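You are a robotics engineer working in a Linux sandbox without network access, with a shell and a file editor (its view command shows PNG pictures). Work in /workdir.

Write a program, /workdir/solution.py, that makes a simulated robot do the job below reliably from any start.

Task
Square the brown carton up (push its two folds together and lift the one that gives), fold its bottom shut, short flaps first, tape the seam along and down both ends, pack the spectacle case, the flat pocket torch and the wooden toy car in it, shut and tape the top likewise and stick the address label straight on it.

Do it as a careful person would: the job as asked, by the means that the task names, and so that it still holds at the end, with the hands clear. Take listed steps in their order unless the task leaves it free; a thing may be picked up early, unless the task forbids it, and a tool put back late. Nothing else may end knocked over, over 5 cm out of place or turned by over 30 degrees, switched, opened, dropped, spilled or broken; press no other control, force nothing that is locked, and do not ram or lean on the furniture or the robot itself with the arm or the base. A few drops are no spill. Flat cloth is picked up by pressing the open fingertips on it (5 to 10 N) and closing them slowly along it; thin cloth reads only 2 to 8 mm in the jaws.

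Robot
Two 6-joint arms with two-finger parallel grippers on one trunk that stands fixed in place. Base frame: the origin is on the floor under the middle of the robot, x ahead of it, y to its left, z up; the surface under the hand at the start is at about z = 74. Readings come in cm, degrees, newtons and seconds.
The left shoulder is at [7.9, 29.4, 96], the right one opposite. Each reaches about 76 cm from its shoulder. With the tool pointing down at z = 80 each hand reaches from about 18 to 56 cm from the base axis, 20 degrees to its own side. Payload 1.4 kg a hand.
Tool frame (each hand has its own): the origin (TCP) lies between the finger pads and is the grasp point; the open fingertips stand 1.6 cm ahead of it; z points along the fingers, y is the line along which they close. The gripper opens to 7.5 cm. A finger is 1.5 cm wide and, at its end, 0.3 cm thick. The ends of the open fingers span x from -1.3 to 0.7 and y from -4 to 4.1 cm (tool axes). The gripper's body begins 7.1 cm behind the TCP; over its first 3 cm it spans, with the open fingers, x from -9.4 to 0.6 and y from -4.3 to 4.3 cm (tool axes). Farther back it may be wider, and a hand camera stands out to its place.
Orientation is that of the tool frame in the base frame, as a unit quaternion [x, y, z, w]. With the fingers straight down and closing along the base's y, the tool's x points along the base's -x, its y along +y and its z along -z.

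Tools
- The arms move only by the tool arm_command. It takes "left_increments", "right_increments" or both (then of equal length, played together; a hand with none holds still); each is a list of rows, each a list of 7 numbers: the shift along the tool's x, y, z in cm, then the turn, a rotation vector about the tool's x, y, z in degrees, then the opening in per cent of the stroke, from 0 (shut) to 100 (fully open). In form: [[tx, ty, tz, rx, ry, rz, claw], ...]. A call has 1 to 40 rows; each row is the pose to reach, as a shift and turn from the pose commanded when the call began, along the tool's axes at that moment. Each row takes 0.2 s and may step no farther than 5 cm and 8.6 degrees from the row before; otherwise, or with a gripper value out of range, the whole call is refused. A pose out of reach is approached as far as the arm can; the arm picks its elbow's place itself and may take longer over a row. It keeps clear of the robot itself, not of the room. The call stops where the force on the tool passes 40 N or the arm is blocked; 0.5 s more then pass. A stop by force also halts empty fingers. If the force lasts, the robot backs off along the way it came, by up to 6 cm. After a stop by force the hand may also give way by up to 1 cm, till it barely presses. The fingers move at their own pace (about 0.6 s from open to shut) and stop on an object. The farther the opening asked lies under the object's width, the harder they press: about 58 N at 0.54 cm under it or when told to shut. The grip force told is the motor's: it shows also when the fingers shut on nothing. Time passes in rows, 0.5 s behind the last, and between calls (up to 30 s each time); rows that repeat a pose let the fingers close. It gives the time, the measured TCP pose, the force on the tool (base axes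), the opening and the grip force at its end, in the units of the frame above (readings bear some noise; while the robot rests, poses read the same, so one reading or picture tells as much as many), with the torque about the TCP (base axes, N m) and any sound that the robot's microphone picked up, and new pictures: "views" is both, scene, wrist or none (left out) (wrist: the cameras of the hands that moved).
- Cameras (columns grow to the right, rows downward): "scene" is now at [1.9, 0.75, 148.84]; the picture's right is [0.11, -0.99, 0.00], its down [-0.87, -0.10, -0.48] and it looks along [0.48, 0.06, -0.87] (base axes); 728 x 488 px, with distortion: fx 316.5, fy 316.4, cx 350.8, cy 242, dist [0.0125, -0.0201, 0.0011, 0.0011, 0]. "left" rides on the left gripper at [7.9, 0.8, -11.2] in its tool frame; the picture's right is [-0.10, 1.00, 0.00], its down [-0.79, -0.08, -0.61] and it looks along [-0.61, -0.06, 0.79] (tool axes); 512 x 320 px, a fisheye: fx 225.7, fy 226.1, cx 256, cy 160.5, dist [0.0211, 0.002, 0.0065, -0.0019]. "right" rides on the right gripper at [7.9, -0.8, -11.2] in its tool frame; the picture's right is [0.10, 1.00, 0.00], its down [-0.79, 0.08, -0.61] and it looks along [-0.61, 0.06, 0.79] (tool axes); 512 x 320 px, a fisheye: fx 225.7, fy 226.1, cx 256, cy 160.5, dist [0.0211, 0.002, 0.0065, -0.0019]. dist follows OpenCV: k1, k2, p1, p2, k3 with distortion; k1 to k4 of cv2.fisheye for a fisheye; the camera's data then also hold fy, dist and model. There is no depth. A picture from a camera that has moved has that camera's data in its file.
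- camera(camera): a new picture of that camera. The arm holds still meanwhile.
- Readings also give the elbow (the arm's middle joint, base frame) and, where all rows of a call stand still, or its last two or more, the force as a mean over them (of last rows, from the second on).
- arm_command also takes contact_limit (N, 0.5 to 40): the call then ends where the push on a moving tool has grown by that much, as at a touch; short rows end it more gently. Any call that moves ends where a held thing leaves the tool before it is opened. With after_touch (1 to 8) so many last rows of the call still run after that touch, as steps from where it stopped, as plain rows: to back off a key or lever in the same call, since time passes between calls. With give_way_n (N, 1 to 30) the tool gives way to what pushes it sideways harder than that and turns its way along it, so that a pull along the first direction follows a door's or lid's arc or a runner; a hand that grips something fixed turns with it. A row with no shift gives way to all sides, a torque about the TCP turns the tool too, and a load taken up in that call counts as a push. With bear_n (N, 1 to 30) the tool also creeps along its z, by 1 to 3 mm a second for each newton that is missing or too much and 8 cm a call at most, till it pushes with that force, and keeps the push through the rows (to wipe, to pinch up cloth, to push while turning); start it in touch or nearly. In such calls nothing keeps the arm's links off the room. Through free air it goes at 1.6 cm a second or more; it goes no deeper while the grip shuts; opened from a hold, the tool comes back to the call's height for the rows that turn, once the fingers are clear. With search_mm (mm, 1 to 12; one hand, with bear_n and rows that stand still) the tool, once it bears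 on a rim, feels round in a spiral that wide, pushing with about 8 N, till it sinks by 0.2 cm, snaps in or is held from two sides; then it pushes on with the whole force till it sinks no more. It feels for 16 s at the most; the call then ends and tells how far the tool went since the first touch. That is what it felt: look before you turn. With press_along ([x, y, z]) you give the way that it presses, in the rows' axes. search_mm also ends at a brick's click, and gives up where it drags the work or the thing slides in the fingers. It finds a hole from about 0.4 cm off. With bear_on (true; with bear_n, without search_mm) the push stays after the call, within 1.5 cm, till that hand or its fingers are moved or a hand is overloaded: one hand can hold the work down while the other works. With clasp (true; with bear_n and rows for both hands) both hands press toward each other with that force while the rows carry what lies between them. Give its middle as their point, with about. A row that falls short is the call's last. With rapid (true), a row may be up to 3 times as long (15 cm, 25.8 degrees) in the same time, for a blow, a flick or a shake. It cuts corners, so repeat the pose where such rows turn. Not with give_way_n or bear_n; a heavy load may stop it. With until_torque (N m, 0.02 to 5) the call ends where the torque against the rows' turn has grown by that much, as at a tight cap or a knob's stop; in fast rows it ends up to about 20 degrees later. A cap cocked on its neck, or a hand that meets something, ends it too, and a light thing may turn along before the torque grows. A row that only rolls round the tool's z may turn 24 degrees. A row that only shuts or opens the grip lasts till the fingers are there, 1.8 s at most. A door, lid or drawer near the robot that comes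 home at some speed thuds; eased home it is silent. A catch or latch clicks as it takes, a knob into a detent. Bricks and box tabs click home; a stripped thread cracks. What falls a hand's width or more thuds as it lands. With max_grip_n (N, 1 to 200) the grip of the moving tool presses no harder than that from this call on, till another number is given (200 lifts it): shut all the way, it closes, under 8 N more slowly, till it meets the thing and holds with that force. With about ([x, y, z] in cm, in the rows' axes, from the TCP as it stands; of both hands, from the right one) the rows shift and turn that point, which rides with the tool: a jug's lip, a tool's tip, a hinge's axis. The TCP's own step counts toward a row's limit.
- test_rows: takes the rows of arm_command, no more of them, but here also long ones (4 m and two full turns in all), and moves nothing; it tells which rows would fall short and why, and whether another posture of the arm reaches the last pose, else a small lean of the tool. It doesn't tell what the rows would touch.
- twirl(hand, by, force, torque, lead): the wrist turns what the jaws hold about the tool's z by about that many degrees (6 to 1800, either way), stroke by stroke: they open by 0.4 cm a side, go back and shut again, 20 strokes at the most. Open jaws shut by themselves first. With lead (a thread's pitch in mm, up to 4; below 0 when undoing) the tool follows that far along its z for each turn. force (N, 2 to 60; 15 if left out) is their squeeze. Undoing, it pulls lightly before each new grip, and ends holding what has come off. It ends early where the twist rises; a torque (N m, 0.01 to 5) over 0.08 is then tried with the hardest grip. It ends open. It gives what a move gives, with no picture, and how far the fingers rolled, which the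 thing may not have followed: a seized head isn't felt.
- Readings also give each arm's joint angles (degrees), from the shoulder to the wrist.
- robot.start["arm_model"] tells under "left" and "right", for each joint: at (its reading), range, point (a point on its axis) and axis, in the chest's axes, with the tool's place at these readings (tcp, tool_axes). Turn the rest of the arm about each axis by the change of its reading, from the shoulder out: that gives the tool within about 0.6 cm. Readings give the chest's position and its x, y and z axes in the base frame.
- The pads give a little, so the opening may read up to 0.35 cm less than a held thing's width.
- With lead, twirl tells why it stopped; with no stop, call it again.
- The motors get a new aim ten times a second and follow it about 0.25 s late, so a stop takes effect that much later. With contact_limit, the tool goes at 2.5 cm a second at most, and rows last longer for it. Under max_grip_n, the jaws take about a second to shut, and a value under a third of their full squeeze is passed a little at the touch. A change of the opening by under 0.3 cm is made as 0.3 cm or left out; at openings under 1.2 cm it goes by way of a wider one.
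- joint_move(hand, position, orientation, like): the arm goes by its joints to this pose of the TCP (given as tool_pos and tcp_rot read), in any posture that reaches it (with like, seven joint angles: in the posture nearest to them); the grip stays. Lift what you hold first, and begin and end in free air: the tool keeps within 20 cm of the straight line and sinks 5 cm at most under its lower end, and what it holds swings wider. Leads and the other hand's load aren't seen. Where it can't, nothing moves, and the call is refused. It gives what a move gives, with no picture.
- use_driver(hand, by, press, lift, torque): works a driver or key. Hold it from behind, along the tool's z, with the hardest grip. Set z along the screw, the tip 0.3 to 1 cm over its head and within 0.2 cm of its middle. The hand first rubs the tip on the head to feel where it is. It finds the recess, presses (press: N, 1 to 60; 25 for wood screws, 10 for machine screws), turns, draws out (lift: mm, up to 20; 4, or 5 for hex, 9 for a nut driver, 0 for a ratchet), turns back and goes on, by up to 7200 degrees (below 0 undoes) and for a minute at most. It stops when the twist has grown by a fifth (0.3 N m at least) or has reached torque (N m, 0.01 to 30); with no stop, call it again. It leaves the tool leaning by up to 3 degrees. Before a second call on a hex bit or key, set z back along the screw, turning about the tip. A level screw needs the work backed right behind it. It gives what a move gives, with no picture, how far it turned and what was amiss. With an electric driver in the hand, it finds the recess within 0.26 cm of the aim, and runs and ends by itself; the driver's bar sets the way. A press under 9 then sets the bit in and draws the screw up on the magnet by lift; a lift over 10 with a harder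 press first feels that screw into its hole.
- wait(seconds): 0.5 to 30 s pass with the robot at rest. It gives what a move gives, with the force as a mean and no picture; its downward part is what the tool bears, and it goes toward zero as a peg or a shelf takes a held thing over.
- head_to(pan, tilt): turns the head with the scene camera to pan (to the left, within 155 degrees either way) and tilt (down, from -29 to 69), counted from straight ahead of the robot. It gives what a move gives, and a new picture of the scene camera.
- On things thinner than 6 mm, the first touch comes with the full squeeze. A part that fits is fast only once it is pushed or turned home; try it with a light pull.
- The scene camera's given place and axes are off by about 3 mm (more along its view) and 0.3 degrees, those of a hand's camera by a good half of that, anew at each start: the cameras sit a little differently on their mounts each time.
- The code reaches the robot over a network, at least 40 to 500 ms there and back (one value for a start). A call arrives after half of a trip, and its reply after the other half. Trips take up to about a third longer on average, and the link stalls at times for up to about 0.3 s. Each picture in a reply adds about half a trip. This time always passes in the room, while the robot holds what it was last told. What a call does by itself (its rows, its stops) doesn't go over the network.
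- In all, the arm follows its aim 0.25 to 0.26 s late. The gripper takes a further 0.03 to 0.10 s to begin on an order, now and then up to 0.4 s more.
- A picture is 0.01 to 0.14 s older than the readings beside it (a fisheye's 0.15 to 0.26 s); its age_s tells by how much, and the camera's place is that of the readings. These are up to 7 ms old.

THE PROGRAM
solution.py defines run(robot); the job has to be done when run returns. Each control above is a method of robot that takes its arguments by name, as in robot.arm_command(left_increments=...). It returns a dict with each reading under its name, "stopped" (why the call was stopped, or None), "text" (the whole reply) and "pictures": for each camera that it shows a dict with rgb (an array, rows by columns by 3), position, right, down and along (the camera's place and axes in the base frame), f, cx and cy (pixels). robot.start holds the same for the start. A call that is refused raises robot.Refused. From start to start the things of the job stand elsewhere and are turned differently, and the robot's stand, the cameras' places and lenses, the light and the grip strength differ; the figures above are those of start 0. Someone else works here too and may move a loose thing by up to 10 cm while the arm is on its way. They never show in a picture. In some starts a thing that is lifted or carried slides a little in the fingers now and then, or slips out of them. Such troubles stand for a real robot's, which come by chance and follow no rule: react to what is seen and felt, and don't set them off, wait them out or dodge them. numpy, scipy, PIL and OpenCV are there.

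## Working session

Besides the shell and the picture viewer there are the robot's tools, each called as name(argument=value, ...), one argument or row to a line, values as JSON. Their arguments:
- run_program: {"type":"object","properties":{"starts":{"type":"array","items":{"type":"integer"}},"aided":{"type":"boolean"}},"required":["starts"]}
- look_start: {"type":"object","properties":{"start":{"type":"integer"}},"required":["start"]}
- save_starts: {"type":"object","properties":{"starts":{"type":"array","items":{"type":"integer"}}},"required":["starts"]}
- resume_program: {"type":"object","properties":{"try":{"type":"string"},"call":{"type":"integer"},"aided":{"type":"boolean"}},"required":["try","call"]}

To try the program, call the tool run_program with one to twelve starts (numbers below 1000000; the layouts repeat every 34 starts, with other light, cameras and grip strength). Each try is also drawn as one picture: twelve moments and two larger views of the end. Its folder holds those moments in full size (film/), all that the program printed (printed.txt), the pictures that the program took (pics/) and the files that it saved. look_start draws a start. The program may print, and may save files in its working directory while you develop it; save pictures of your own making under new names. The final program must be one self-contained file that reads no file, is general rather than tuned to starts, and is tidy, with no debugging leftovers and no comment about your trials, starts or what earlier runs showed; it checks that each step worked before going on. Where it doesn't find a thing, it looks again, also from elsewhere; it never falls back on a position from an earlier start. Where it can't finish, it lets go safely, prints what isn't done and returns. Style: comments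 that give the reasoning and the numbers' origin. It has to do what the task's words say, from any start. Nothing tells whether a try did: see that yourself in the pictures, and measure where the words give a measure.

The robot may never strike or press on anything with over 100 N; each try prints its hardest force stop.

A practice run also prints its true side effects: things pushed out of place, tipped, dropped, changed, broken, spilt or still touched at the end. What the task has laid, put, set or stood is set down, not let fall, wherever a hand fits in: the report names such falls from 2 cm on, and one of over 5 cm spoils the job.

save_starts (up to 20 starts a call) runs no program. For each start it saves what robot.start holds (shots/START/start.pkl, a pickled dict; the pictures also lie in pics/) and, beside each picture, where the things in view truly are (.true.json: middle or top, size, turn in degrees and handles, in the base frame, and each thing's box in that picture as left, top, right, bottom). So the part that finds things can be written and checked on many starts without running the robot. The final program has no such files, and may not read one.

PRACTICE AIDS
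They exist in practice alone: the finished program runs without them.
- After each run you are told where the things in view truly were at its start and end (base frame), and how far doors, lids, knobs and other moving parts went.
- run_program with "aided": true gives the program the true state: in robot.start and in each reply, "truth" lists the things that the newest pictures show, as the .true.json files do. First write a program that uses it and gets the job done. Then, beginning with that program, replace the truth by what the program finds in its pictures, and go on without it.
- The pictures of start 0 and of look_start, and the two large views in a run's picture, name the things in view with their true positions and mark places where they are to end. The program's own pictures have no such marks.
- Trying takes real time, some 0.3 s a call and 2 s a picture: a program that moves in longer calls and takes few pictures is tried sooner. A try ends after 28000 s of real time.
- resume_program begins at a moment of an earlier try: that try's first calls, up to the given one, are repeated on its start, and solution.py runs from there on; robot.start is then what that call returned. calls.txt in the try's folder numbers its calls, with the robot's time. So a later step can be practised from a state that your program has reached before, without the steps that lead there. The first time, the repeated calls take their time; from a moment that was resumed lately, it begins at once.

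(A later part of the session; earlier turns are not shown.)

```bash
cd /workdir && sed -n 300,572p src/steps3.py
```

```text
    job.opening[hand] = opening
    job.travel(hand, T)
    if not still_there(job, shear):
        raise Missed("the carton does not stay in place")


def grasp_flap(job, hand, opening, way, shear=0):
    arrive(job, hand, opening, way[0], shear)
    job.move(hand, *[job.ahead(hand, T) for T in way[1:]], step=1.5)
    job.jaws(hand, 0)
    if not job.pinching(hand):
        job.missed.append(way[-1])
        job.jaws(hand, opening)
        job.move(hand, *way[-2::-1])
        see_again(job, shear)
        raise Missed("cannot get hold of a flap")
    job.missed.clear()


def pinch(along, slant, flip, reach=5.8):
    """The hand on a flap, in the flap's frame. With a slant of 90 it comes along the crease."""
    return pose([along, 0, reach], frame(vec(sin(slant), 0, -cos(slant)), y=flip * Y))


def at_bench(job, carton, shear):
    """The carton on the bench. However it is sheared, its far wall is in the same place."""
    carton = carton.but(T=job.bench, shear=shear)
    return carton.moved((job.bench[:3, 1] - carton.across) * WIDTH / 2).resting()


def carton_way(job, start, skip=()):
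    """Poses of the carton from lying to standing on the bench, on the way that keeps farthest from other things."""
    goal = at_bench(job, start, start.shear)
    yaw = wrap(bearing(goal.seam) - bearing(start.seam))
    upright = pose(start.middle, goal.moved(yaw=-yaw).T[:3, :3])

    def way(lift, late_shift, late_turn):
        found = []
        for t in np.linspace(0, 1, 9):
            carton = start.but(T=blend(start.T, upright, min(1, 1.15 * t)))
            carton = carton.moved((goal.middle - start.middle) * t ** late_shift, yaw * t ** late_turn)
            found.append(carton.resting(lift * min(1, 5 * t, 4 * (1 - t))))
        return found

    best = (-99, None)
    for choice in itertools.product((3, 5.5), (0.6, 1, 2), (0.6, 1, 2)):
        cartons = way(*choice)
        free = room(np.vstack([filled(c.blocks()) for c in cartons[1:-1]]), job.others("carton", *skip) + TRUNK)
        best = max(best, (free, cartons), key=lambda entry: entry[0])
        if free > 1.5:
            break
    return best[1]


def stand_plan(job, cartons, skip=()):
    """The flap bends outward as far as the hand must point down to take it, and keeps a third of that bend. For packing,
    that is room for the wrist.

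    The lower finger keeps a centimetre more from the short flap beside it: rising under that, it would shear the tube flat.
    """
    start = cartons[0]

    def way(bend, along, slant, reach):
        grip = pinch(along, slant, -1, reach)
        held = [c.hinge(1, -bend * max(0.35, 1 - i / 3)) @ grip for i, c in enumerate(cartons)]
        level = pose((start.hinge(1, 0) @ grip)[:3, 3], held[0][:3, :3])
        return [shifted(level, (10.8 - reach) * start.axis), level, held[0]] + held

    beside = [Block(start.hinge(2) @ pose(FLAP / 2 * Z), (WIDTH, CARD + 2, FLAP + 2))]
    work = [start.blocks() + beside] * 2 + [start.blocks(held=1) + beside] * 2 + [c.blocks(held=1) for c in cartons[1:]]
    return job.choose("left", way, [range(5, 36, 10), range(1, 8), range(-75, -29, 5), (6.2, 7)], work=work,
                      opening=[OPEN, OPEN, 4] + [1] * len(cartons), skip=["carton", *skip], enough=2.0,
                      cost=lambda bend, along, slant, reach: 0.02 * (bend if start.lower else 25 - min(bend, 25))
                      + 0.08 * max(0, bend - 25) + 0.03 * along + reach - 6.2)


@again_if_missed
def stand_up(job):
    """Takes the lying carton by its upper long flap and stands it on the bench. The left hand keeps hold."""
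    if job.carton.axis[2] > 0.5:
        return
    cartons = carton_way(job, job.carton)
    plan = feasible(stand_plan(job, cartons), "stand the carton up")
    grasp_flap(job, "left", OPEN, plan.way[:3], 6 * (job.carton.lower is not None))
    try:
        job.move("left", *plan.way[4:], step=1.5, turn=4, hold=1)
    except Stopped:
        # It has come to lie or to stand somewhere on its way.
        job.blocks["carton"] += cartons[-1].hull()
        job.jaws("left", 3.5)
        job.back_off("left")
        job.park(*HANDS)
        if not any(job.see_carton(c, 15) for c in (cartons[0], cartons[-1], cartons[-1].moved(yaw=-25), cartons[0].moved(yaw=25))):
            raise Failed("lost sight of the carton")
        raise Missed("the carton slips out of the fingers")
    # If the pinch is nearer to the flap's edge than meant, the hand now bears on the carton.
    job.move("left", shifted(job.aim["left"], max(0, (job.at("left") - job.aim["left"])[2, 3]) * Z))
    job.put_carton(cartons[-1].folded(1, -0.35 * plan.choice[0]))


LONG_FLAP = {"left": 1, "right": 3}  # the far one and the near one
SPREAD = -38  # a long flap that is bent out so far springs back to about -17 degrees


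def off_flap(job, hand, k):
    """Opens a pinch and leaves over the flap's edge."""
    job.jaws(hand, 3.5)
    job.move(hand, shifted(job.aim[hand], 5.5 * job.carton.hinge(k)[:3, 2]))


@again_if_missed
def take_long_flap(job, hand, cartons):
    """A hand takes its long flap from above, on its own half, with a grip that it can keep through these poses of the
    carton. If the other hand holds its flap, it is taken to go along."""
    k, mate, cartons = LONG_FLAP[hand], other(hand), [job.carton] * 2 + cartons
    mates = job.pinching(mate) and job.shapes(mate, holding(job, mate, cartons))

    def way(*choice):
        held = [c.hinge(k) @ pinch(*choice) for c in cartons]
        return [shifted(held[0], 5 * Z)] + held[1:]

    plan = feasible(job.choose(hand, way, [(4, 6, 8), range(-75, 46, 15), (1, -1)], skip=["carton"], enough=2.0, mates=mates,
                               opening=[OPEN] * 2 + [2] * (len(cartons) - 2), work=[c.blocks() for c in cartons],
                               cost=lambda along, slant, flip: 0.1 * (8 - along) + 0.01 * abs(slant + 15)), "take a long flap")
    grasp_flap(job, hand, OPEN, plan.way[:2])


def holding(job, hand, cartons, k=None):
    """The poses of a hand that keeps its pinch on a long flap through these poses of the carton."""
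    k = k or LONG_FLAP[hand]
    return [carton.hinge(k) @ inv(job.carton.hinge(k)) @ job.aim[hand] for carton in cartons]


def take_both_flaps(job, cartons):
    """The left hand keeps the pinch that it has, if that will do."""
    if job.pinching("left") and job.rate("left", holding(job, "left", cartons), 1, ["carton"]) < 0:
        take_long_flap(job, "right", cartons[:0])
        off_flap(job, "left", 1)
    for hand in HANDS:
        if not job.pinching(hand):
            take_long_flap(job, hand, cartons)


def lead_by_flaps(job, cartons, **options):
    job.glide(**{hand: holding(job, hand, cartons) for hand in HANDS}, step=1, **options)
    job.put_carton(cartons[-1])


def off_both_flaps(job):
    for hand, k in LONG_FLAP.items():
        off_flap(job, hand, k)
    job.park("left")


def steer(job, hand):
    """Slides the held carton back to the bench: each pinch turns it by the few degrees that the hand is off."""
    seen = see_again(job)
    goal = at_bench(job, seen, seen.shear)
    job.move(hand, goal.T @ inv(seen.T) @ job.aim[hand], step=1, turn=3)
    job.put_carton(goal)


def on_end_wall(carton, hand, point, pitch, inward, roll):
    """The closed finger ends at that point of an end wall. With inward at 90 degrees they would be square to it."""
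    out = OUTWARD[hand] * X
    R = frame(cos(inward) * (cos(pitch) * Y - sin(pitch) * Z) - sin(inward) * out, x=-out) @ rot(Z, roll)
    return carton.T @ tip_at(point + out * (LENGTH / 2 + 0.9), R)


def squeezing(hand, T, push):
    return loaded(hand, T, (push, apply(T, TIP)))


def choose_clasp(job, way, rolls, cost, **rating):
    return job.choose_both(way, [range(0, 91, 15), (25, 30, 35, 45, 55, 65, 75), rolls], cost=cost, opening=0, enough=2.0, **rating)


def carry_clasped(job, ways, force):
    """Takes the carton between the finger ends along ways that begin and end clear of it. Tells whether it was still there.

    A stiff hand's push changes by all its size within the error of its place, so the squeeze is put right by its reading.
    """
    def inward(hand, i):
        return unit(apply(ways[other(hand)][i], TIP) - apply(ways[hand][i], TIP))

    def command(hand, i, push, nearer):
        return shifted(squeezing(hand, ways[hand][i], push * inward(hand, i)), nearer * inward(hand, i))

    def squeeze(*stages, hold=0):
        job.glide(**{h: [command(h, *stage) for stage in stages] for h in HANDS}, step=0.7, hold=hold)
        return -np.mean([job.force(h) @ inward(h, 1) for h in HANDS])

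    for hand in HANDS:
        job.opening[hand] = 0
        job.travel(hand, ways[hand][0])
    if not still_there(job):
        return False
    give = np.mean([inward(h, 1) @ (apply(command(h, 1, force, 0), TIP) - apply(ways[h][1], TIP)) for h in HANDS]) / force
    free, nearer, last = squeeze((1, 0, -1.3), hold=2), 0.0, len(ways["left"]) - 2
    for _ in range(5):
        lacking = force + free - squeeze((1, force, nearer), hold=2)
        if TRACE: print("   clasp %.1f lacking %.1f nearer %.1f give %.2f" % (free, lacking, nearer, give))
        if lacking < force / 4:
            break
        nearer += np.clip(give * lacking, 0.25, 0.7)
    squeeze(*[(i, force, nearer) for i in range(2, last + 1)], (last, 0, 0))
    job.glide(**{hand: ways[hand][-1:] for hand in HANDS}, step=1.2)
    return True


def slide_plan(job, aim):
    carton = job.carton

    def way(hand, *slope):
        T, there = [on_end_wall(c, hand, 0 * Z, *slope) for c in (carton, aim)]
        there = tip_at(apply(there, TIP), T[:3, :3])
        return [shifted(T, 3 * OUTWARD[hand] * carton.seam), T, there, shifted(there, 3 * OUTWARD[hand] * aim.seam + 2 * Z)]

    return choose_clasp(job, way, (0, 90, -90, 180), lambda pitch, inward, roll: 0.01 * (75 - inward),
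                        work=[carton.blocks()] * 2 + [aim.blocks()] * 2, skip=["carton"])


def slide_to(job, place, shift, turn):
    """Slides the standing carton between two finger ends, unless it is within so many centimetres and degrees of the place.

    The carton lines up with where the finger ends truly are, so a further try aims off by as much as the last one missed.
    """
    goal = aim = job.carton.but(T=place).resting()
    for _ in range(4):
        if not differ(job.carton.T, goal.T, shift, turn):
            return
        plan = slide_plan(job, aim)
        if plan.score < -1.5:
            return
        if carry_clasped(job, plan.way, 9):
            job.put_carton(goal)
            aim = aim.moved(yaw=np.clip(wrap(bearing(goal.seam) - bearing(see_again(job).seam)), -8, 8))


def set_square(job):
    """Shears the tube to square by its two long flaps: as far past it as it goes first, since the creases keep only two
    thirds of a bend."""
    job.carton = job.carton.but(shear=job.carton.shear + 10)
    carton = see_again(job, 20)
    if not job.pinching("left"):
        take_long_flap(job, "left", [at_bench(job, carton, shear) for shear in (carton.shear, 90, 133)])
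    if differ(carton.T, at_bench(job, carton, carton.shear).T, 2, 6):
        steer(job, "left")
        carton = see_again(job, 10)

    def stages(*shears):
        return [at_bench(job, carton, shear).moved(0.6 * Z - 5 * max(0, -cos(shear)) * job.bench[:3, 0]) for shear in shears]

    take_long_flap(job, "right", stages(carton.shear, 90, 133))
    lead_by_flaps(job, stages(*np.linspace(carton.shear, 133, 9)))
    job.call("wait", seconds=10)
    lead_by_flaps(job, stages(*range(120, 89, -10)) + [at_bench(job, carton, 90).folded(1, 0)], hold=2)
    off_both_flaps(job)
    if abs(see_again(job, 10).shear - 90) > 12:
        raise Failed("the carton does not stay square")


def spread_long_flaps(job):
    """Bends both long flaps outward, which makes room for the wrist's motor in packing. Pulled apart, they keep the
    carton from tipping."""
    def spread(share):
        return at_bench(job, job.carton, 90).folded(1, share * SPREAD).folded(3, share * SPREAD)

    take_both_flaps(job, [spread(0), spread(1)])
    lead_by_flaps(job, [spread(0.3), spread(0.65), spread(1)], turn=5, hold=8)
    lead_by_flaps(job, [spread(0.45)], turn=5)
    off_both_flaps(job)
    see_again(job)
```

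```bash
cd /workdir && cat src/steps4.py
```

```text
# ---------------------------------------------------------------- shutting an end
KEPT = 0.57  # the share of a bend that a crease keeps if it has lasted 10 s


def iron(p, azimuth, steeper=0):
    """Finger ends at p, pointing down so far that the fingers' slanted edge lies level for 11 cm behind them."""
    return pointing(p, 54 + steeper, azimuth, 180)


@again_if_missed
def bend_short_flap(job, k):
    """Takes a short flap by its edge and bends it in as far as the hand fits between the long flaps.

    A push could not begin this: the finger ends slide on the flaps from about 8 degrees on, and the soft tube shears away.
    """
    carton = job.carton

    def way(last, *choice):
        held = [carton.hinge(k, share * last) @ pinch(*choice, reach=7.2) for share in (0, 0.3, 0.55, 0.8, 1)]
        return [shifted(held[0], 4.5 * Z)] + held

    plan = feasible(job.choose("right", way, [(55, 50, 45), (-3, -1.5, 0, 1.5, 3), range(-50, 51, 10), (1, -1)], enough=2.0,
                               opening=[OPEN] * 2 + [0.4] * 4, skip=["carton"], work=[carton.but(shear=90).blocks(held=k)] * 6,
                               cost=lambda last, along, slant, flip: 0.1 * (55 - last) + 0.004 * abs(slant)), "bend a short flap")
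    grasp_flap(job, "right", OPEN, plan.way[:2])
    job.move("right", *plan.way[2:], step=1.2, turn=4)
    job.call("wait", seconds=10)
    job.move("right", *plan.way[4:2:-1], step=1.2, turn=5)
    job.put_carton(carton.folded(k, KEPT * plan.choice[0]))
    off_flap(job, "right", k)


@again_if_missed
def iron_short_flap(job, k, last):
    """Presses straight down on the bent flap's edge, which needs no second hand. Down between the walls, the
    flap squares the tube. The finger ends point to the right flap's crease, so that one can be pressed past level."""
    carton, first = job.carton.but(shear=90), job.carton.upper[k]
    # The flap's angle, how far the finger ends are past its edge and over it, and the force.
    stages = [(first, 3.8, 2.5, 0), (first, 3.8, -0.4, 0), (50, 3.5, -0.4, 3), (70, 2.8, -0.4, 5), (88, 2.2 + k, -0.4, 6)]
    tips = [carton.on_flap(k, angle, FLAP) + past * carton.seam + up * Z for angle, past, up, _ in stages]
    tips.append(carton.on_flap(k, last, 6.2) if k == 0 else tips[-1])

    def way(swing, steeper):
        return [iron(p, bearing(carton.seam) + swing, steeper * share) for p, share in zip(tips, (0, 0, 0, 0, 0.3, 1))]

    plan = feasible(job.choose("right", way, [(0, -8, 8), (5, 10) if k else (12, 18)], opening=0, skip=["carton"],
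                               work=[carton.blocks(held=k)] * 6, cost=lambda swing, _: 0.05 * abs(swing)), "press a short flap")
    arrive(job, "right", 0, plan.way[0])
    job.move("right", *[loaded("right", job.ahead("right", T), (-stage[3] * Z, apply(T, TIP)))
                        for T, stage in zip(plan.way[1:], stages[1:] + stages[-1:])], step=1.2)
    job.call("wait", seconds=10)
    job.move("right", *plan.way[4::-1], step=1.5)
    job.put_carton(carton.folded(k, KEPT * last))


def off_the_end(carton, T):
    """The way out of a pinch on a long flap. The wrist rises, for it is close to its limit and to the robot's stand."""
    return turned(drawn_back(T, 5.5), carton.across, 12, apply(T, -4 * Z))


@again_if_missed
def pinch_long_flap(job, k):
    """Takes a long flap near its left end, with the fingers along its crease. The near one has been spread by a
    guessed angle, so the jaws come wider."""
    carton, toward, wide = (job.carton, 1, 5.5) if k == 1 else (job.carton, -1, OPEN)

    def way(along, slant):
        held = [carton.hinge(k, angle) @ pinch(along * toward, -slant * toward, -toward, 6.3) for angle in (carton.upper[k], 30, 62, 78)]
        return [shifted(held[0], 4.5 * carton.hinge(k)[:3, 2]), *held, off_the_end(carton, held[-1])]

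    shut = carton.folded(0, 90).folded(2, 90)
    work = [shut.blocks()] * 2 + [shut.blocks(held=k)] * 2 + [[]] * 2
    plan = job.choose("left", way, [(9.0, 9.4), (90, 86, 82, 76, 70, 60)], opening=[wide - 0.5] * 2 + [1] * 4, skip=["carton"],
                      work=work, mates=[job.body("right")] * 6, enough=2.0,
                      cost=lambda along, slant: along - 9.0 + (0.2 if k == 1 else 0.05) * (90 - slant))
    grasp_flap(job, "left", wide, feasible(plan, "take a long flap by its end").way[:2])


def folding(job, k, *angles):
    """The left hand's poses for these angles of the long flap that it holds."""
    return holding(job, "left", [job.carton.folded(k, angle) for angle in angles], k)


def fold_long_flap(job, k, angle):
    angles = np.linspace(job.carton.upper[k], angle, 2 + int(abs(angle - job.carton.upper[k]) / 8))
    job.move("left", *folding(job, k, *angles[1:]), step=1.2, turn=4)
    job.put_carton(job.carton.folded(k, angle))


def spread_near_flap(job):
    """The right hand bends its flap out of the way and leaves it."""
    *out, back = holding(job, "right", [job.carton.folded(3, SPREAD * share) for share in (0.6, 1, 0.45)])
    job.move("right", *out, step=1.2, turn=5, hold=8)
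    job.move("right", back, step=1.2, turn=5)
    job.put_carton(job.carton.folded(3, 0.45 * SPREAD))
    off_flap(job, "right", 3)


def hold_short_flaps(job):
    """Lays the slanted edge of the right hand's fingers across both short flaps and presses them level.

    Left as they spring back, they would jam the first long flap.
    """
    carton = job.carton
    level = carton.middle + (HEIGHT / 2 - 0.1) * Z

    def way(swing, lean, aside):
        edge = level - aside * carton.across
        forward = heading(bearing(carton.seam) + swing)
        T = turned(iron(edge + 5.6 * forward, bearing(forward)), carton.seam, lean, edge)
        # The left flap stands higher, and the heel of the fingers must not come down in front of its edge.
        return [shifted(T, up * Z - back * forward) for up, back in ((11, 2), (5.5, 2), (3.7, 0), (0, 0))]

    work = [carton.blocks()] + [carton.folded(0, 120).folded(2, 120).folded(1, a).blocks() for a in (0, 0, 20)]
    plan = feasible(job.choose("right", way, [(0, 8, 16, 24), (0, 10, 20), (0, 1, 2, 3)], opening=0, skip=["carton"], work=work,
                               mates=job.shapes("left", folding(job, 1, 32) * 4), cost=lambda swing, lean, aside: 0.02 * (swing + lean)),
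                    "hold the short flaps")
    job.opening["right"] = 0
    job.travel("right", plan.way[0])
    *down, low = [job.ahead("right", T) for T in plan.way[1:]]
    job.move("right", *down, loaded("right", low, (-7 * Z, level)), step=1.2, hold=2)
    return plan.way[0]


def finish_long_flap(job, k):
    """The left hand folds as far as its finger under the flap allows. There the right one takes over and presses the flap
    level for a while. Otherwise it would spring back so far that one hand could not press both long flaps down."""
    fold_long_flap(job, k, 60)
    for angle in range(64, 81, 4):
        lag = job.lag("left")
        fold_long_flap(job, k, angle)
        # Once that finger is caught on the end wall, the hand tips the carton and lags by 1.3 cm more with each step.
        if (job.lag("left") - lag)[2] > 0.45:
            fold_long_flap(job, k, angle - 4)
            break
    eased, carton = *folding(job, k, job.carton.upper[k] - 4), see_again(job)

    def way(along, *slope):
        spots = [carton.on_flap(k, angle, 5.4 / sin(angle)) + along * carton.seam for angle in (72, 90)]
        return [pointing(p, *slope) for p in (spots[0] + 5 * Z, *spots)]

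    work = [carton.folded(k, angle).blocks() for angle in (55, 76, 92)]
    plan = feasible(job.choose("right", way, [(4, 7), (45, 55, 65), range(-60, 91, 30), (0, 180, 90, -90)], opening=0, enough=1.5,
                               skip=["carton"], work=work, mates=[job.body("left")] * 3,
                               cost=lambda along, pitch, azimuth, roll: 0.02 * (65 - pitch) + 0.03 * along), "press a long flap")
    job.opening["right"] = 0
    job.travel("right", plan.way[0])
    on, level = [job.ahead("right", T) for T in plan.way[1:]]
    job.move("right", shifted(on, 2.2 * Z), step=1)
    job.feel(["right"], -Z, 4, 0.35, 3.2)
    job.opening["left"] = 1.6
    # From a flap that is steeper than 75 degrees, which is 1.7 cm over level here, the right hand would push the carton away.
    sink = max(0.3, job.tip("right")[2] - apply(plan.way[2], TIP)[2] - 1.7)
    job.glide([eased], [shifted(job.aim["right"], -sink * Z)], step=0.5, hold=3)
    job.move("left", off_the_end(carton, eased), step=1.2, turn=3)
    job.move("right", loaded("right", level, (-8 * Z, apply(level, TIP))), step=1)
    job.call("wait", seconds=10)
    job.move("right", on, plan.way[0], step=1.2)
    job.put_carton(carton.folded(k, KEPT * 90))
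    job.park("right")
    see_again(job)


def flap_left_up(job):
    """1 if the far long flap stands up, which leaves the dark inside in view. -1 if the near one does, which then
    juts out beyond the carton's end. Else 0."""
    carton, sight = see_again(job), job.look()
    body, card = sight.draw(carton.panels()) > 0, sight.mask("card")
    inside = sight.draw([prism(carton.T @ pose(2.2 * Y), oblong(6.5, 3.4), *[HEIGHT / 2 + CARD] * 2)]) > 0
    inside &= ~sight.behind(job.body("left"), 0.2)
    dark = sight.light < np.percentile(sight.light[card & body], 80) - 1.0
    beyond = sight.draw([apply(carton.hinge(3, 48), [[x, 0, z] for x in (0, LENGTH / 2) for z in (0, FLAP)])]) > 0
    beyond &= ~grown(body, 4) & ~job.printed(sight)
    if TRACE: print("   dark", (dark & inside).sum(), inside.sum(), "jut", (card & beyond).sum(), beyond.sum())
    # The edge of the dark hand may take up 40 of the pixels.
    return 1 if (dark & inside).sum() > 40 + 0.2 * inside.sum() else -int((card & beyond).sum() > 0.4 * beyond.sum())


def seam_gapes(job):
    """A shut seam is a fifth darker than the card at the most."""
    sight = job.look()
    sharp = sight.dark_line(job.carton.T @ pose([5, 0, HEIGHT / 2 + CARD]), 8, 4, sight.mask("card"))[1]
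    if TRACE: print("   gape %.2f" % sharp)
    return sharp > 0.45


@again_if_missed
def press_long_flaps(job):
    """Presses the long flaps down with a finger on each, near their left ends, and stays there.

    If the fingers miss one, they come again more to that side.
    """
    aside = 0.0
    for _ in range(4):
        carton = job.carton
        shut = carton.but(upper=None)
        top = carton.middle + (HEIGHT / 2 + CARD) * Z - 7 * carton.seam + aside * carton.across
        plan = feasible(job.choose("left", lambda pitch: [pointing(top + up * Z, pitch, bearing(carton.seam)) for up in (7.5, 0)],
                                   [(25, 35, 45, 55)], cost=lambda pitch: 0.02 * abs(pitch - 38), opening=OPEN, skip=["carton"],
                                   work=[carton.blocks(), shut.blocks()]), "press the long flaps")
        arrive(job, "left", OPEN, plan.way[0])
        job.settle({"left": plan.way[0]}, turn=True)
        low = job.ahead("left", plan.way[1])
        job.move("left", low, loaded("left", low, (-16 * Z, top)), step=1, hold=2)
        # Nearer to the seam the fingers have more lever on the flaps.
        job.opening["left"] = 3.5
        job.move("left", loaded("left", shifted(low, -aside * carton.across), (-14 * Z, top)), hold=4)
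        job.put_carton(shut)
        side = 0 if carton.upper is None else flap_left_up(job)
        if not side and job.tip("left")[2] < top[2] + 1.6 and not (carton.upper and seam_gapes(job)):
            return
        # A finger that has gone between the flaps must not hook them.
        job.jaws("left", 2.2)
        job.move("left", low, plan.way[0], step=1.5)
        job.put_carton(job.carton.but(upper=carton.upper))
        see_again(job)
        aside = aside + 1.1 * side if side else aside / 2
    raise Failed("the long flaps do not go down")


def shut_far_flap(job):
    take_long_flap(job, "right", [job.carton.folded(3, SPREAD), at_bench(job, job.carton, 90)])
    steer(job, "right")
    pinch_long_flap(job, 1)
    spread_near_flap(job)
    steer(job, "left")
    if job.carton.upper[1] > 0:
        fold_long_flap(job, 1, 0)
    above = hold_short_flaps(job)
    fold_long_flap(job, 1, 32)
    job.move("right", above, step=2)
    job.put_carton(job.carton.folded(0, 88).folded(2, 88))
    finish_long_flap(job, 1)


def shut_near_flap(job):
    slide_to(job, job.bench, 3.5, 10)
    job.park("right")
    pinch_long_flap(job, 3)
    steer(job, "left")
    finish_long_flap(job, 3)


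def shut_end(job):
    """Short flaps, then long flaps, as far as they are not folded yet. A flap that has been level rests at 50 degrees."""
    ready_gun(job)
    slide_to(job, job.bench, 2.5, 6)
    job.park("left")
    # The goods leave room for a flap to go 16 degrees past level.
    for k, last in ((0, 106 if job.packed else 115), (2, 88)):
        if job.carton.upper[k] < 20:
            bend_short_flap(job, k)
            see_again(job, 8)
        if job.carton.upper[k] < 48:
            iron_short_flap(job, k, last)
            see_again(job)
    for k, step in ((1, shut_far_flap), (3, shut_near_flap)):
        if job.carton.upper[k] < 48:
            step(job)
    job.park("left")


# ---------------------------------------------------------------- taping
END = LENGTH / 2 + CARD + ROLLER  # from the carton's middle to the roller on an end wall
TAIL = 4.8  # the tape goes about so far down the ends on the leaflet
WALL_SWERVE = 0.45  # on the left end, the play in the wrist lets the roller go so much farther from the robot than it reads


class Seam:
    """The roller's place is given by how far it is along the seam, from the middle toward the left end, and how high
    over the top. The gun hangs nose down and leans back by so many degrees."""

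    def __init__(self, carton):
        self.top, self.way = carton.middle + (HEIGHT / 2 + CARD) * Z, -carton.seam
        self.across = carton.across
        self.line = self.aside = 0.0  # across the seam: where the roller should read, and where it is told to go for that

    def hand(self, along, height, lean, forward=0.0, down=0.0):
        """The command for that pose of the gun, with these pushes (N) at the roller."""
        nose = self.way * sin(lean) - Z * cos(lean)
        G = pose(self.top + along * self.way + self.aside * self.across + height * Z, frame(cross(Z, self.way), x=nose))
        return loaded("right", G @ TAPING_GRIP, (forward * self.way - down * Z, G[:3, 3]), (GUN_WEIGHT * Z, apply(G, GUN_MIDDLE)))

    def roller(self, job):
        p = (job.at("right") @ inv(TAPING_GRIP))[:3, 3] - self.top
        return p @ self.way, p[2], p @ self.across

    def go(self, job, *stages, step=0.6, **options):
        """As the gun leans, the soft wrist lets the roller stray by up to 2 cm, so each move steers it back to its line."""
        self.aside = np.clip(self.aside + np.clip(0.8 * (self.line - self.roller(job)[2]), -1.5, 1.5), -4, 4)
        job.move("right", *[self.hand(*stage) for stage in stages], step=step, turn=3, **options)
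        return self.roller(job)[:2]

    def centre(self, job, height):
        """Tape sticks only with the roller within 1.5 cm of the seam, which is about how far it strays from its reading.
        So the head compares the roller's black near end, 2.4 cm from its middle, with the seam ahead of it."""
        sight, here = job.look(), pose(self.top + self.roller(job)[0] * self.way, frame(Z, x=self.way))
        end, black = sight.dark_line(here @ pose([1, 2.4, height]), 9, 2, ~sight.mask("blue"))
        seam, sharp = sight.dark_line(here @ pose(7 * X), 8, 4, sight.mask("card"))
        if TRACE: print("   centre %.1f %.2f %.1f %.2f" % (end, black, seam, sharp))
        if black > 0.2:
            self.line = np.clip(self.roller(job)[2] + end - (seam if sharp > 0.06 else 0), -2.5, 2.5)


def pin_plan(job, seam, lean):
    """The left finger ends on the far long flap, clear of the gun's way over the left half."""
    run = [(1, ROLLER, -10), (5, ROLLER, -25), (8, ROLLER, lean), (END + 3, 0, lean), (END + 2, -TAIL, lean), (END + 5, -TAIL, lean + 20)]
    mates = job.shapes("right", [seam.hand(*stage) for stage in run])
    carton = job.carton

    def way(along, *slope):
        return [pointing(seam.top + along * seam.way + 6 * carton.across, *slope)] * len(run)

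    def cost(along, pitch, azimuth, roll):
        return 0.003 * abs(roll) + 0.05 * abs(along - 3) + 0.06 * (42 - pitch)

    return feasible(job.choose("left", way, [(0, 3, 5, 7), (20, 27, 35, 42), range(-120, -59, 10), (0, -45, 45, -90, 90)], cost,
                               opening=0, skip=["carton"], work=[carton.blocks()] * len(run), mates=mates),
                    "hold the carton for the tape")


def draw_tape(job):
    """Up the right end, along the seam and down the left end, where the blade cuts the tape.

    The head cannot see the right end. This tells whether it sounded right there: tape rips where a strip begins and as it
    is laid, and it snaps where a strip ends.
    """
    seam = Seam(job.carton)
    stages = [(8, ROLLER), (END, -1), (END, -TAIL)]
    lean = next((a for a in (-52, -49, -46) if all(solve("right", seam.hand(*s, a, -2.5))[1] > 3 for s in stages)), -44)
    pin, go = pin_plan(job, seam, lean).way[0], partial(seam.go, job)
    job.travel("right", seam.hand(-10, ROLLER + 2.5, 4), step=2.5, turn=5)
    seam.centre(job, seam.roller(job)[1])
    go((-END - 4, ROLLER + 2, 0), (-END - 6, -1, 4), (-END - 6, -TAIL, 8), step=1.5)
    since, middle = len(job.heard), seam.line
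    # The wrist gives 1.4 cm a newton along the seam, so a push finds the wall wherever it exactly is.
    wall = go((-END, -TAIL, 8, 3), step=1, hold=2)[0]
    for push, aside in ((4.5, 0), (6, 0), (6, -0.8), (6, 0.8), (7, 0)):
        seam.line = middle + aside
        wall = go((wall, -TAIL, 8, push), hold=2)[0]
        go((wall, -TAIL + 1.8, 8, push), hold=1)
        whole = "rip" in job.heard[since:]
        if TRACE: print("   wall", len(LOG) - 1, push, aside, whole)
        if whole:
            break
        go((wall, -TAIL + 1.8, 8, 0), (wall, -TAIL, 8, 0), step=1)
    since = len(job.heard)
    go((wall, -2, 8, push))
    for height in np.arange(-1.6, 4.5, 0.4):
        if go((wall, height, 8, 4))[0] > wall + 1.5:
            break
    else:
        raise Stopped("the roller does not get over the carton's edge")
    # The strip ends if the roller goes on for more than about 3 cm round the edge without pressing.
    level = go((wall + 1.8, height, 8, 0, 5), hold=2)[1]
    level = go((wall + 4, level, 6, 0, 5))[1]
    seam.centre(job, ROLLER)
    level = go((-4, level, -3, 0, 5))[1]
    whole = whole and "snap" not in job.heard[since:]
    level = go((1, level, -10, 0, 5))[1]
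    # Half the seam holds the flaps, so the left hand can make way.
    job.move("left", shifted(job.at("left"), 2 * Z + 2 * seam.way), shifted(job.at("left"), 5 * Z + 6 * seam.way))
    job.opening["left"] = 0
    job.travel("left", shifted(pin, 3 * Z))
    job.press("left", pin, -15 * Z)
    seam.centre(job, ROLLER)
    # The roller is up to 2 cm from where it reads, and that changes with the lean. So the gun takes the lean for
    # the end wall while it still feels the top.
    end = END + np.clip(wall + END, -1.5, 1.5)
    for along, tilt in ((4, -24), (6, -38), (7.5, lean)):
        level = go((end - END + along, level, tilt, 0, 5))[1]
    under = level - ROLLER
    for along in np.arange(end - 3, END + 5, 0.8):
        end, height = go((along, level, lean, 0, 5.5), step=0.4)
        if height < level - 1:
            break
    else:
        raise Stopped("the roller does not get to the carton's edge")
    seam.line = middle = seam.line - WALL_SWERVE
    # A roller that came back any higher would ride on the edge and push the carton along.
    under -= max(0, go((end + 0.3, under - 1.2, lean))[1] - under + 1.2)
    end = go((end, under - 1.2, lean), (end - 2.5, under - 1.2, lean, -3), hold=2)[0]
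    for push, aside in ((4, 0), (6, 0), (6, -0.9), (6, 0.9)):
        seam.line = middle + aside
        go((end, under - 0.9, lean, -push - 0.5), hold=2)
        since = len(job.heard)
        go((end, under - TAIL + 0.2, lean, -push))
        if TRACE: print("   end", len(LOG) - 1, push, aside, job.heard[since:])
        if "rip" in job.heard[since:] or aside > 0:
            break
        go((end, under - TAIL, lean), (end, under - 0.9, lean), step=1)
    since = len(job.heard)
    for tilt in range(lean + 8, lean + 27, 6):
        go((end, under - TAIL + 0.2, tilt, -3.5))
        if "snap" in job.heard[since:]:
            break
    go((end + 6, under - TAIL, tilt), (end + 6, 6, tilt / 2), step=1.5)
    return whole


def tape_shows(job):
    """Whether the head sees tape on every centimetre of the seam and of the first 3 cm down the left end."""
    carton, sight = job.carton, job.look()
    top = carton.middle + (HEIGHT / 2 + CARD) * Z
    spots = [top + along * carton.seam for along in range(-10, 11)]
    spots += [top - (LENGTH / 2 + CARD) * carton.seam - down * Z for down in (0, 1, 2, 3)]
    px = sight.project([[p + aside * carton.across for aside in (-1, 0, 1)] for p in spots]).round().astype(int)
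    return bool(sight.mask("tape")[px[..., 1], px[..., 0]].any(1).all())


@again_if_missed
@again_if_lost
def tape_once(job, name):
    """If the roller goes astray, the gun has slid in the fingers, and the next try takes it afresh."""
    def grip(gun):
        if room_for_taping_grip(job, gun) < -1:
            raise Missed("cannot reach the tape gun")
        return TAPING_GRIP

    ready_gun(job)
    slide_to(job, taping_place(job), 2.2, 4)
    take_gun(job, grip)
    carton, since = job.carton, len(job.heard)
    try:
        press_long_flaps(job)
        if differ(job.carton.T, carton.T, 3.5, 7):
            raise Failed("the carton has been pushed away")
        whole = draw_tape(job)
    except Failed as trouble:
        if TRACE: print("   taping:", trouble)
        if job.heard[since:].count("rip") < 5:
            job.put_carton(job.carton.but(upper=carton.upper))
        if isinstance(trouble, Slipped):
            raise
        whole = False
        job.move("right", shifted(job.at("right"), 10 * Z), step=1.5)
    job.move("left", shifted(drawn_back(job.at("left"), 1.5), 4 * Z), step=1.2)
    set_down(job, "right")
    return whole


def tape_seam(job):
    """Tapes the folded end while the left hand holds it shut, and goes over it again if the strip has a gap."""
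    for _ in range(4):
        whole = tape_once(job, "tape gun")
        job.park("left")
        see_again(job)
        if whole and tape_shows(job):
            return
    raise Failed("the tape does not cover the seam")
```

```bash
cd /workdir && cat src/steps5.py src/steps6.py
```

```text
# ---------------------------------------------------------------- turning over
# Between two finger ends the carton swings as on an axle. This point of the end walls is about level with its centre of
# mass and nearer, so that the carton comes to hang with its far wall down once it is lifted by 5.5 cm.
AXLE, LIFT = vec(0, -4.2, -1.6), 8.0
CLASP = 14  # N; the fingers hold on card with a seventh of their push, and the carton weighs 1 N


def laid_over(carton, shift, turn=90):
    """The carton after such a turn and a shift, seen from its open end."""
    T = turned(carton.T, carton.seam, -turn, apply(carton.T, AXLE)) @ pose(0 * Z, rot(X, 180))
    return Carton(T, carton.shear, carton.lower, carton.upper).moved(shift).resting()


def clasp_plan(job, shift, skip=()):
    """The hands only shift, for the carton slides out between finger ends that turn. They keep out of its swing, and
    touch it with a corner: a finger's end that lies flat on the wall would keep it from swinging."""
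    carton = job.carton
    swing = Block(carton.T @ pose(AXLE + 4 * Z), (LENGTH + 2 * CARD, 28, 36))

    def way(hand, *slope):
        T, out = on_end_wall(carton, hand, AXLE, *slope), OUTWARD[hand] * carton.seam
        held = [T, shifted(T, LIFT * Z), shifted(T, shift + 0.8 * Z)]
        if abs(T[:3, 0] @ out) > 0.36 and all(solve(hand, squeezing(hand, H, -CLASP * out))[1] > 2 for H in held):
            return [shifted(T, 3 * out), *held, shifted(held[-1], 4 * out + 2 * Z)]

    return choose_clasp(job, way, (0, 30, -30, -45, 60, -60, 150, -150, 180),
                        lambda pitch, inward, roll: 3 * max(0, 0.55 - abs(cos(roll)) * cos(inward)),
                        work=[[swing]] * 3 + [laid_over(carton, shift).blocks()] * 2, skip=["carton", *skip])


def choose_lying_place(job, first=True):
    """How far to shift the carton so that it can be stood up again, were the loose things away. Reserves the room."""
    loose, best = ["tape gun", *GOODS], (-99, None, None)
    for along, across in sorted(itertools.product((0, -4, 4, 8), (0, 4, 8, 12)), key=lambda p: math.dist(p, (0, 4))):
        shift = along * job.carton.seam + across * job.carton.across
        cartons = carton_way(job, laid_over(job.carton, shift), loose)
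        spheres = np.vstack([filled(c.blocks()) for c in cartons[:-1]])
        score = min(room(spheres, job.others("carton", *loose) + TRUNK) - 0.5, job.inside_edge([cartons[0].middle]) - 7)
        plans = []
        for plan in (lambda: stand_plan(job, cartons, loose), lambda: clasp_plan(job, shift, loose)):
            if score > best[0]:
                plans.append(plan())
                score = min(score, plans[-1].score)
        if score > best[0]:
            ways = [("left", plans[0].way), *plans[1].way.items()]
            best = (score, shift, np.vstack([spheres, *[b for hand, way in ways for b in job.shapes(hand, way, 0)]]))
        if score > 0.5:
            break
    if best[0] < 0 and differ(job.carton.T, job.carton.but(T=job.bench).resting().T, 2, 5) and first:
        slide_to(job, job.bench, 2, 5)
        return choose_lying_place(job, False)
    if best[1] is None:
        raise Failed("found no place to turn the carton over")
    job.reserve(best[2])
    return best[1]


def tail_share(sight, carton):
    """How much of the tape on the left end shows where it would be."""
    middle = vec(-LENGTH / 2 - CARD, 0, (1 if carton.upper is None else -1) * (HEIGHT / 2 - 1.8))
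    return sight.mask("tape")[sight.draw([prism(carton.T @ pose(middle), oblong(0, 4), -1.8, 1.8)]) > 0].mean()


def see_which(job, *guesses):
    """Tells which way up the carton has come to rest. Its outlines are much alike, so the tape has the last word."""
    job.park(*HANDS)
    for head in HEAD_POSES[:3]:
        sight = job.look(head=head)
        fits = [job.fit_carton(sight, guess, 0, 7.5) for guess in guesses]
        shares = [tail_share(sight, carton) if carton else 0 for carton in fits]
        if TRACE: print("   which", shares)
        if max(shares) > 0.3:
            return job.put_carton(fits[np.argmax(shares)])
    raise Failed("lost sight of the carton")


def lay_over(job):
    """Lifts the carton between the hands till it has swung round, and lays it on its far wall."""
    shift = choose_lying_place(job)
    make_room(job)
    carton = job.carton
    try:
        carried = carry_clasped(job, feasible(clasp_plan(job, shift), "clasp the carton").way, CLASP)
    except Stopped:
        carried = True
        for hand in HANDS:
            job.back_off(hand)
    if carried:
        job.blocks["carton"] += laid_over(carton, shift).hull()
        see_which(job, carton.moved(shift), laid_over(carton, shift), laid_over(carton, shift, 180))
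    job.reserve()


def turn_over(job):
    """A quarter turn between the hands, and another one by a flap."""
    for _ in range(6):
        if job.carton.upper is None:
            lay_over(job)
    if job.carton.upper is None:
        raise Failed("the carton did not swing over")
    stand_up(job)
    if job.pinching("left"):
        steer(job, "left")
    else:
        slide_to(job, job.bench, 3, 7)
    spread_long_flaps(job)


# ---------------------------------------------------------------- packing
def in_carton(carton, along, across, height, tilt=0.0):
    """The hand pointing down into the carton with its camera toward the left end and its finger ends at that height over
    the bottom. It is 20.2 cm long, so it fits no other way. A tilt takes the finger ends toward the far wall."""
    p = carton.middle + along * carton.seam + across * carton.across + (height - HEIGHT / 2) * Z
    return tip_at(p, rot(carton.seam, tilt) @ frame(-Z, x=-carton.seam))


def packing_way(carton, across, height, tilt, ease):
    """The hand goes in with room on the fingers' side. Then it shifts till they touch the flap there, which leaves all
    the spare 1.8 cm to the camera, whatever the errors. With the camera in, it shifts back, or the wrist's motor would
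    land on that flap. Over the carton it leans as far as the arm's reach asks."""
    rim, low = HEIGHT + FLAP, max(height + 1, 5)
    return [in_carton(carton, -0.5, 0, rim + 3.5, ease), in_carton(carton, -0.5, 0, rim - 4, ease / 3),
            in_carton(carton, -0.5, 0, rim - 8.5), in_carton(carton, 2.0, 0, rim - 8.5),
            in_carton(carton, 1.6, across, rim - 9, tilt), in_carton(carton, 1.4, across, low, tilt),
            in_carton(carton, 0.2, across, low, tilt), in_carton(carton, 0.2, across, height + 1, tilt)]


# Where each thing goes: how far from the middle toward the far wall, on how high a bed, and the hand's tilt. The hand is
# too long to reach the carton's ends, so there are two lanes only and the torch lies on the case. The wrist's motor
# stands out toward the far flap, so that lane is nearer to the middle.
PACKING = {"spectacle case": (-3.6, 0, -5), "wooden toy car": (3.1, 0, 13), "flat pocket torch": (-3.4, 3.4, -2)}


def shows_inside(job, name):
    sight = job.look("right")
    mouth = prism(job.carton.T, oblong(LENGTH - 2, WIDTH - 2), -3, 0)
    return np.count_nonzero(sight.mask(GOODS[name][0]) & (sight.draw([mouth]) > 0)) > 150


def within_reach(job, name, spare, least, place):
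    """Whether the right hand can take a good there from straight above, as it has to for packing, with the least room
    given, and also so many spare centimetres farther out. Near full stretch, the arm sags and swings."""
    return any(score > least and solve("right", shifted(place @ grip, HOVER * Z + spare * outward("right", place)))[1] > 0
               for score, _, grip in good_grips(job, name, place, "right", upright=True))


def at_hand(job, name, least=0):
    return within_reach(job, name, 1.5, least, job.places[name])


def passing_on(job, name):
    """What a good's new spot has to be like, if the right hand cannot pack it from the old one."""
    return partial(within_reach, job, name, 2.5, 0.33), 0.15


def lies_inside(job, name):
    """Looks for a good that has been let go. The head sees it in the carton as if it lay on the table there."""
    if name not in job.places:
        job.search(name)
    if job.carton.hull()[0].distance(job.places[name][:3, 3] + Z) < 0:
        job.remove(name)
    return name not in job.places


@again_if_missed
@again_if_lost
def pack_good(job, name):
    def grip(place):
        if not within_reach(job, name, 0, -1.8, place):
            raise Missed("cannot reach the " + name)
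        return "right", good_grips(job, name, place, "right", upright=True)[0].way

    if lies_inside(job, name):
        return job.packed.add(name)
    # A good comes to lie a centimetre off its spot, so less room has to do once it has been moved.
    for least in (0, -1, -1.4):
        if not at_hand(job, name, least):
            move_good(job, name, *passing_on(job, name))
    job.park("left")
    take_good(job, name, grip)
    across, bed, tilt = PACKING[name]
    for _ in range(4):
        plan = feasible(job.choose("right", lambda ease: packing_way(job.carton, across, bed + 1.3, tilt, ease), [range(0, 31, 6)],
                                   cost=lambda ease: 0.04 * ease, enough=2.0, opening=job.width("right"), skip=["carton"]),
                        "reach into the carton")
        job.travel("right", plan.way[0], step=3, turn=6)
        if still_there(job):
            break
    job.settle({"right": plan.way[0]}, turn=True)
    job.move("right", *[job.ahead("right", T) for T in plan.way[1:3]], step=1.5, turn=4)
    job.move("right", *[job.ahead("right", T) for T in plan.way[3:]], step=1.2, turn=4)
    job.feel(["right"], -Z, farthest=2.2)
    let_go(job, "right", job.width("right") + (1.0 if name != "wooden toy car" else 1.4), 0)
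    out = in_carton(job.carton, 0.8, across, 9, tilt), in_carton(job.carton, 1.2, 0, 11), *plan.way[1::-1]
    job.move("right", *out, step=1.5, turn=4)
    if not shows_inside(job, name):
        raise Missed("the %s does not show in the carton" % name)
    job.packed.add(name)


def pack(job):
    """The car may go in at any time, so it goes first if it lies at hand or where the others have to be passed on."""
    case, car, torch = PACKING
    for name in (case, torch, car):
        for blocking in (car, torch):
            if name not in job.places or at_hand(job, name) or moving_plan(job, name, *passing_on(job, name)).score > -1.5:
                break
            if blocking == car and car in job.places:
                pack_good(job, car)
            elif blocking == torch != name:
                move_good(job, torch, lambda place: place[1, 3] > 22)
        if name not in job.packed:
            pack_good(job, name)


# ---------------------------------------------------------------- the label
LABEL_HELD = vec(-4.3, 0, 0)  # the finger ends stop 1 cm short of the feeder
LABEL_ASIDE = 3.3  # from the seam, so that the label lies on one flap as on the leaflet


def label_grip(flip, slant, pitch=0):
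    """The jaws over and under the end of the label that juts out."""
    return tip_at(LABEL_HELD, rot(Y, pitch) @ frame(heading(slant), y=flip * Z))


def label_place(carton):
    return carton.T @ pose([0, LABEL_ASIDE, HEIGHT / 2 + CARD])


def laying(place, flip, slant, pitch):
    """The hand comes down till the label, drooping head first, has slid out flat. The lower finger stays clear of the top."""
    return [shifted(place @ label_grip(flip, slant, pitch), up * Z) for up in (10, 4, 1.0)]


def label_plan(job, carton):
    """At the feeder the forearm is low, so it has to keep well clear of the carton."""
    label, place = job.places["label"], label_place(carton)

    def way(flip, slant, taking, pitch):
        T = label @ label_grip(flip, slant, taking)
        return [shifted(T, -4 * label[:3, 0]), shifted(T, 0.2 * Z), shifted(T, 7 * Z + label[:3, 0]), *laying(place, flip, slant, pitch)]

    around = job.blocks["label"][:1] + [Block(carton.T, vec(LENGTH, WIDTH, HEIGHT) + 4)]
    return job.choose("left", way, [(1, -1), (0, -15, 15, -30, 30), (0, 10, 20, 30), (20, 26, 32)], opening=[4, 4, 0, 0, 0, 0],
                      cost=lambda flip, slant, taking, pitch: 0.03 * (abs(slant) + taking + pitch - 20), enough=2.0,
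                      skip=["label", "carton"], work=[around] * 3 + [carton.blocks()] * 3)


def labelling_place(job):
    """The nearest place for the carton that leaves the left hand room at the feeder."""
    best = (label_plan(job, job.carton).score + 0.5, job.carton.T)
    moves = itertools.product((-8, -6, -4, 0, 4), (-17, -14, -10, -6, 0, 6), (0, -13, -25))
    for x, y, yaw in sorted(moves, key=lambda move: np.linalg.norm(move * vec(1, 1, 0.5)))[1:]:
        carton = job.carton.moved(vec(x, y, 0), yaw)
        free = min(room(filled(carton.hull()), job.others("carton")), job.inside_edge(corners(carton.hull()[0])) + 4)
        if best[0] < 0 and free > 1.5:
            score = label_plan(job, carton).score
            if score > best[0] and slide_plan(job, carton).score > -1.5:
                best = (score, carton.T)
    return best[1]


def see_label(job, place):
    """Where the label lies on the carton, from its white part between the head and the end that may still be held up."""
    sight = job.look()
    white = ~grown(~grown(sight.mask("grey") & (sight.light > 0.1), 2), 2)
    score = np.where(white, 1.0, np.where(sight.mask("card", "tape"), -1.0, 0.0))
    flat = sight.draw([prism(place @ pose(5 * X), oblong(14, 18), 0, 0)]) > 0

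    def solids(x, y, yaw):
        return [prism(place @ pose([x, y, 0], rot(Z, yaw)) @ pose(-0.9 * X), oblong(LABEL[0] - 1.8, LABEL[1]), 0, 0)]

    (x, y, yaw), share, against = sight.fit(score * flat, solids, [(0, y, 0) for y in (-2, 0, 2)], (1.5, 1.5, 8))
    if TRACE or KEEP.get("label"): print("   label %.1f %.1f %.1f" % (x, y, yaw), round(share, 2), round(against, 2), true_label(job))
    return place @ pose([x, y, 0], rot(Z, yaw)) if share > 0.25 and against < 0.1 else None


@again_if_missed
def take_label(job, deeper):
    """Peels the label off its feeder."""
    job.search("label")
    slide_to(job, labelling_place(job), 1.5, 10)
    job.park("right")
    label, plan = job.places["label"], feasible(label_plan(job, job.carton), "reach the label")
    job.opening["left"] = 4
    job.travel("left", plan.way[0])
    if job.find("label", job.look()) and differ(job.places["label"], label, 1.2, 6):
        raise Missed("the label has moved")
    job.settle({"left": plan.way[0]}, turn=True)
    job.move("left", job.ahead("left", shifted(plan.way[1], deeper * label[:3, 0])), step=1)
    for _ in range(3):
        job.jaws("left", 0)
        # With the feeder's plate between them the jaws read 0.3 cm. Opened wide, they would pull the sticky label down.
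        if job.width("left") < 0.15:
            break
        job.jaws("left", 1.0)
        job.move("left", shifted(job.aim["left"], -0.8 * label[:3, 0]), step=0.5)
    else:
        raise Failed("cannot get hold of the label")
    job.label_grip = plan.choice[0], plan.choice[1], plan.choice[3]
    job.move("left", plan.way[2], step=0.8)


def lay_label(job):
    """Holds the label flat on the carton, where it slides freely till it is pressed, and puts it straight by sight."""
    if not job.label_grip:
        take_label(job, 0)
    elif job.find("label", job.look()):
        take_label(job, 0.8)
    flip, slant, pitch = job.label_grip
    job.load["left"] = Block(inv(label_grip(flip, slant)) @ pose([1, 0, -1.5]), (9, LABEL[1], 3)).balls()
    job.travel("left", laying(label_place(job.carton), flip, slant, pitch)[0], step=3, turn=6)
    job.load["left"] = job.load["left"][:0]
    place = aim = label_place(see_again(job))
    for _ in range(3):
        over, near, low = laying(aim, flip, slant, pitch)
        job.move("left", job.ahead("left", near), step=1.5, turn=4)
        job.move("left", job.ahead("left", low), step=0.7)
        seen = see_label(job, place)
        if seen is None:
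            job.move("left", over)
            raise Failed("the label does not show on the carton")
        if not differ(seen, place, 1.2, 2.5):
            break
        job.move("left", job.ahead("left", near), step=1)
        aim = place @ inv(seen) @ aim
    else:
        job.move("left", job.ahead("left", laying(aim, flip, slant, pitch)[2]), step=0.7, turn=3)


def stick_label(job):
    """The right hand presses the label's head on before the left one lets go, and then all of it, from head to tail.
    It dabs, since rubbing drags the carton along, and the left hand steadies the carton by the near flap."""
    if not job.label_laid:
        lay_label(job)
    carton, place = job.carton, label_place(job.carton)
    bounds = [apply(place, [x, y, 0]) for x, y in ((3.5, 0), (5, 2.5), (5, -2.5), (-5, -2.5), (-5, 2.5))]
    dabs = [apply(place, [x, y, 0]) for i, x in enumerate(np.linspace(5.2, -5.2, 17)) for y in [(0,), (2.5, -2.5)][i % 2]]
    corner = apply(carton.T, [-7.5, -4.5, HEIGHT / 2 + CARD])
    pin = feasible(job.choose("left", lambda pitch, swing: come_down(pointing(corner, pitch, bearing(carton.seam) + swing)),
                              [(25, 35, 45), (-15, 0, 15, 30)], cost=lambda pitch, swing: 0.03 * abs(pitch - 35) + 0.02 * abs(swing),
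                              opening=0, skip=["carton"], work=[carton.blocks()] * 2, enough=2.0), "hold the carton").way

    def way(*slope):
        return [pointing(p, *slope) for p in [bounds[0] + 5 * Z, *bounds]]

    mates = [job.body("left")] * 2 + job.shapes("left", pin[1:], 0) * (len(bounds) - 1)
    plan = feasible(job.choose("right", way, [(80, 70, 60, 50), range(-60, 101, 20), (0, 90, -90, 180)], opening=0, skip=["carton"],
                               cost=lambda pitch, azimuth, roll: 0.02 * (80 - pitch), enough=2.5, mates=mates,
                               work=[carton.blocks()] * len(mates)), "press the label on")
    job.opening["right"] = 0
    job.travel("right", plan.way[0])
    job.move("right", job.ahead("right", shifted(plan.way[1], 1.5 * Z)), step=1)
    job.feel(["right"], -Z, 4, 0.25)
    if job.label_grip:
        job.label_grip, job.label_laid = None, True
        job.jaws("left", 1.2)
        job.move("left", *[shifted(job.aim["left"], -back * place[:3, 0] + up * Z) for back, up in ((4, 0.4), (7, 5))], step=1)
    job.opening["left"] = 0
    job.travel("left", pin[0])
    job.press("left", pin[1], -18 * Z)
    pressed = shifted(job.aim["right"], -bounds[0])
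    job.move("right", shifted(job.aim["right"], 1.2 * Z))
    job.move("right", *[shifted(pressed, p + up * Z) for p in dabs for up in (1.2, 1.2, 0.4, -0.3, -0.3, 1.2)])
    job.move("right", shifted(job.aim["right"], 5 * Z))
    job.move("left", pin[0], step=1.2)
    job.park(*HANDS)
    place = label_place(see_again(job))
    seen = see_label(job, place)
    if seen is None or differ(seen, place, 3, 5):
        raise Failed("the label is not straight on the carton")
```

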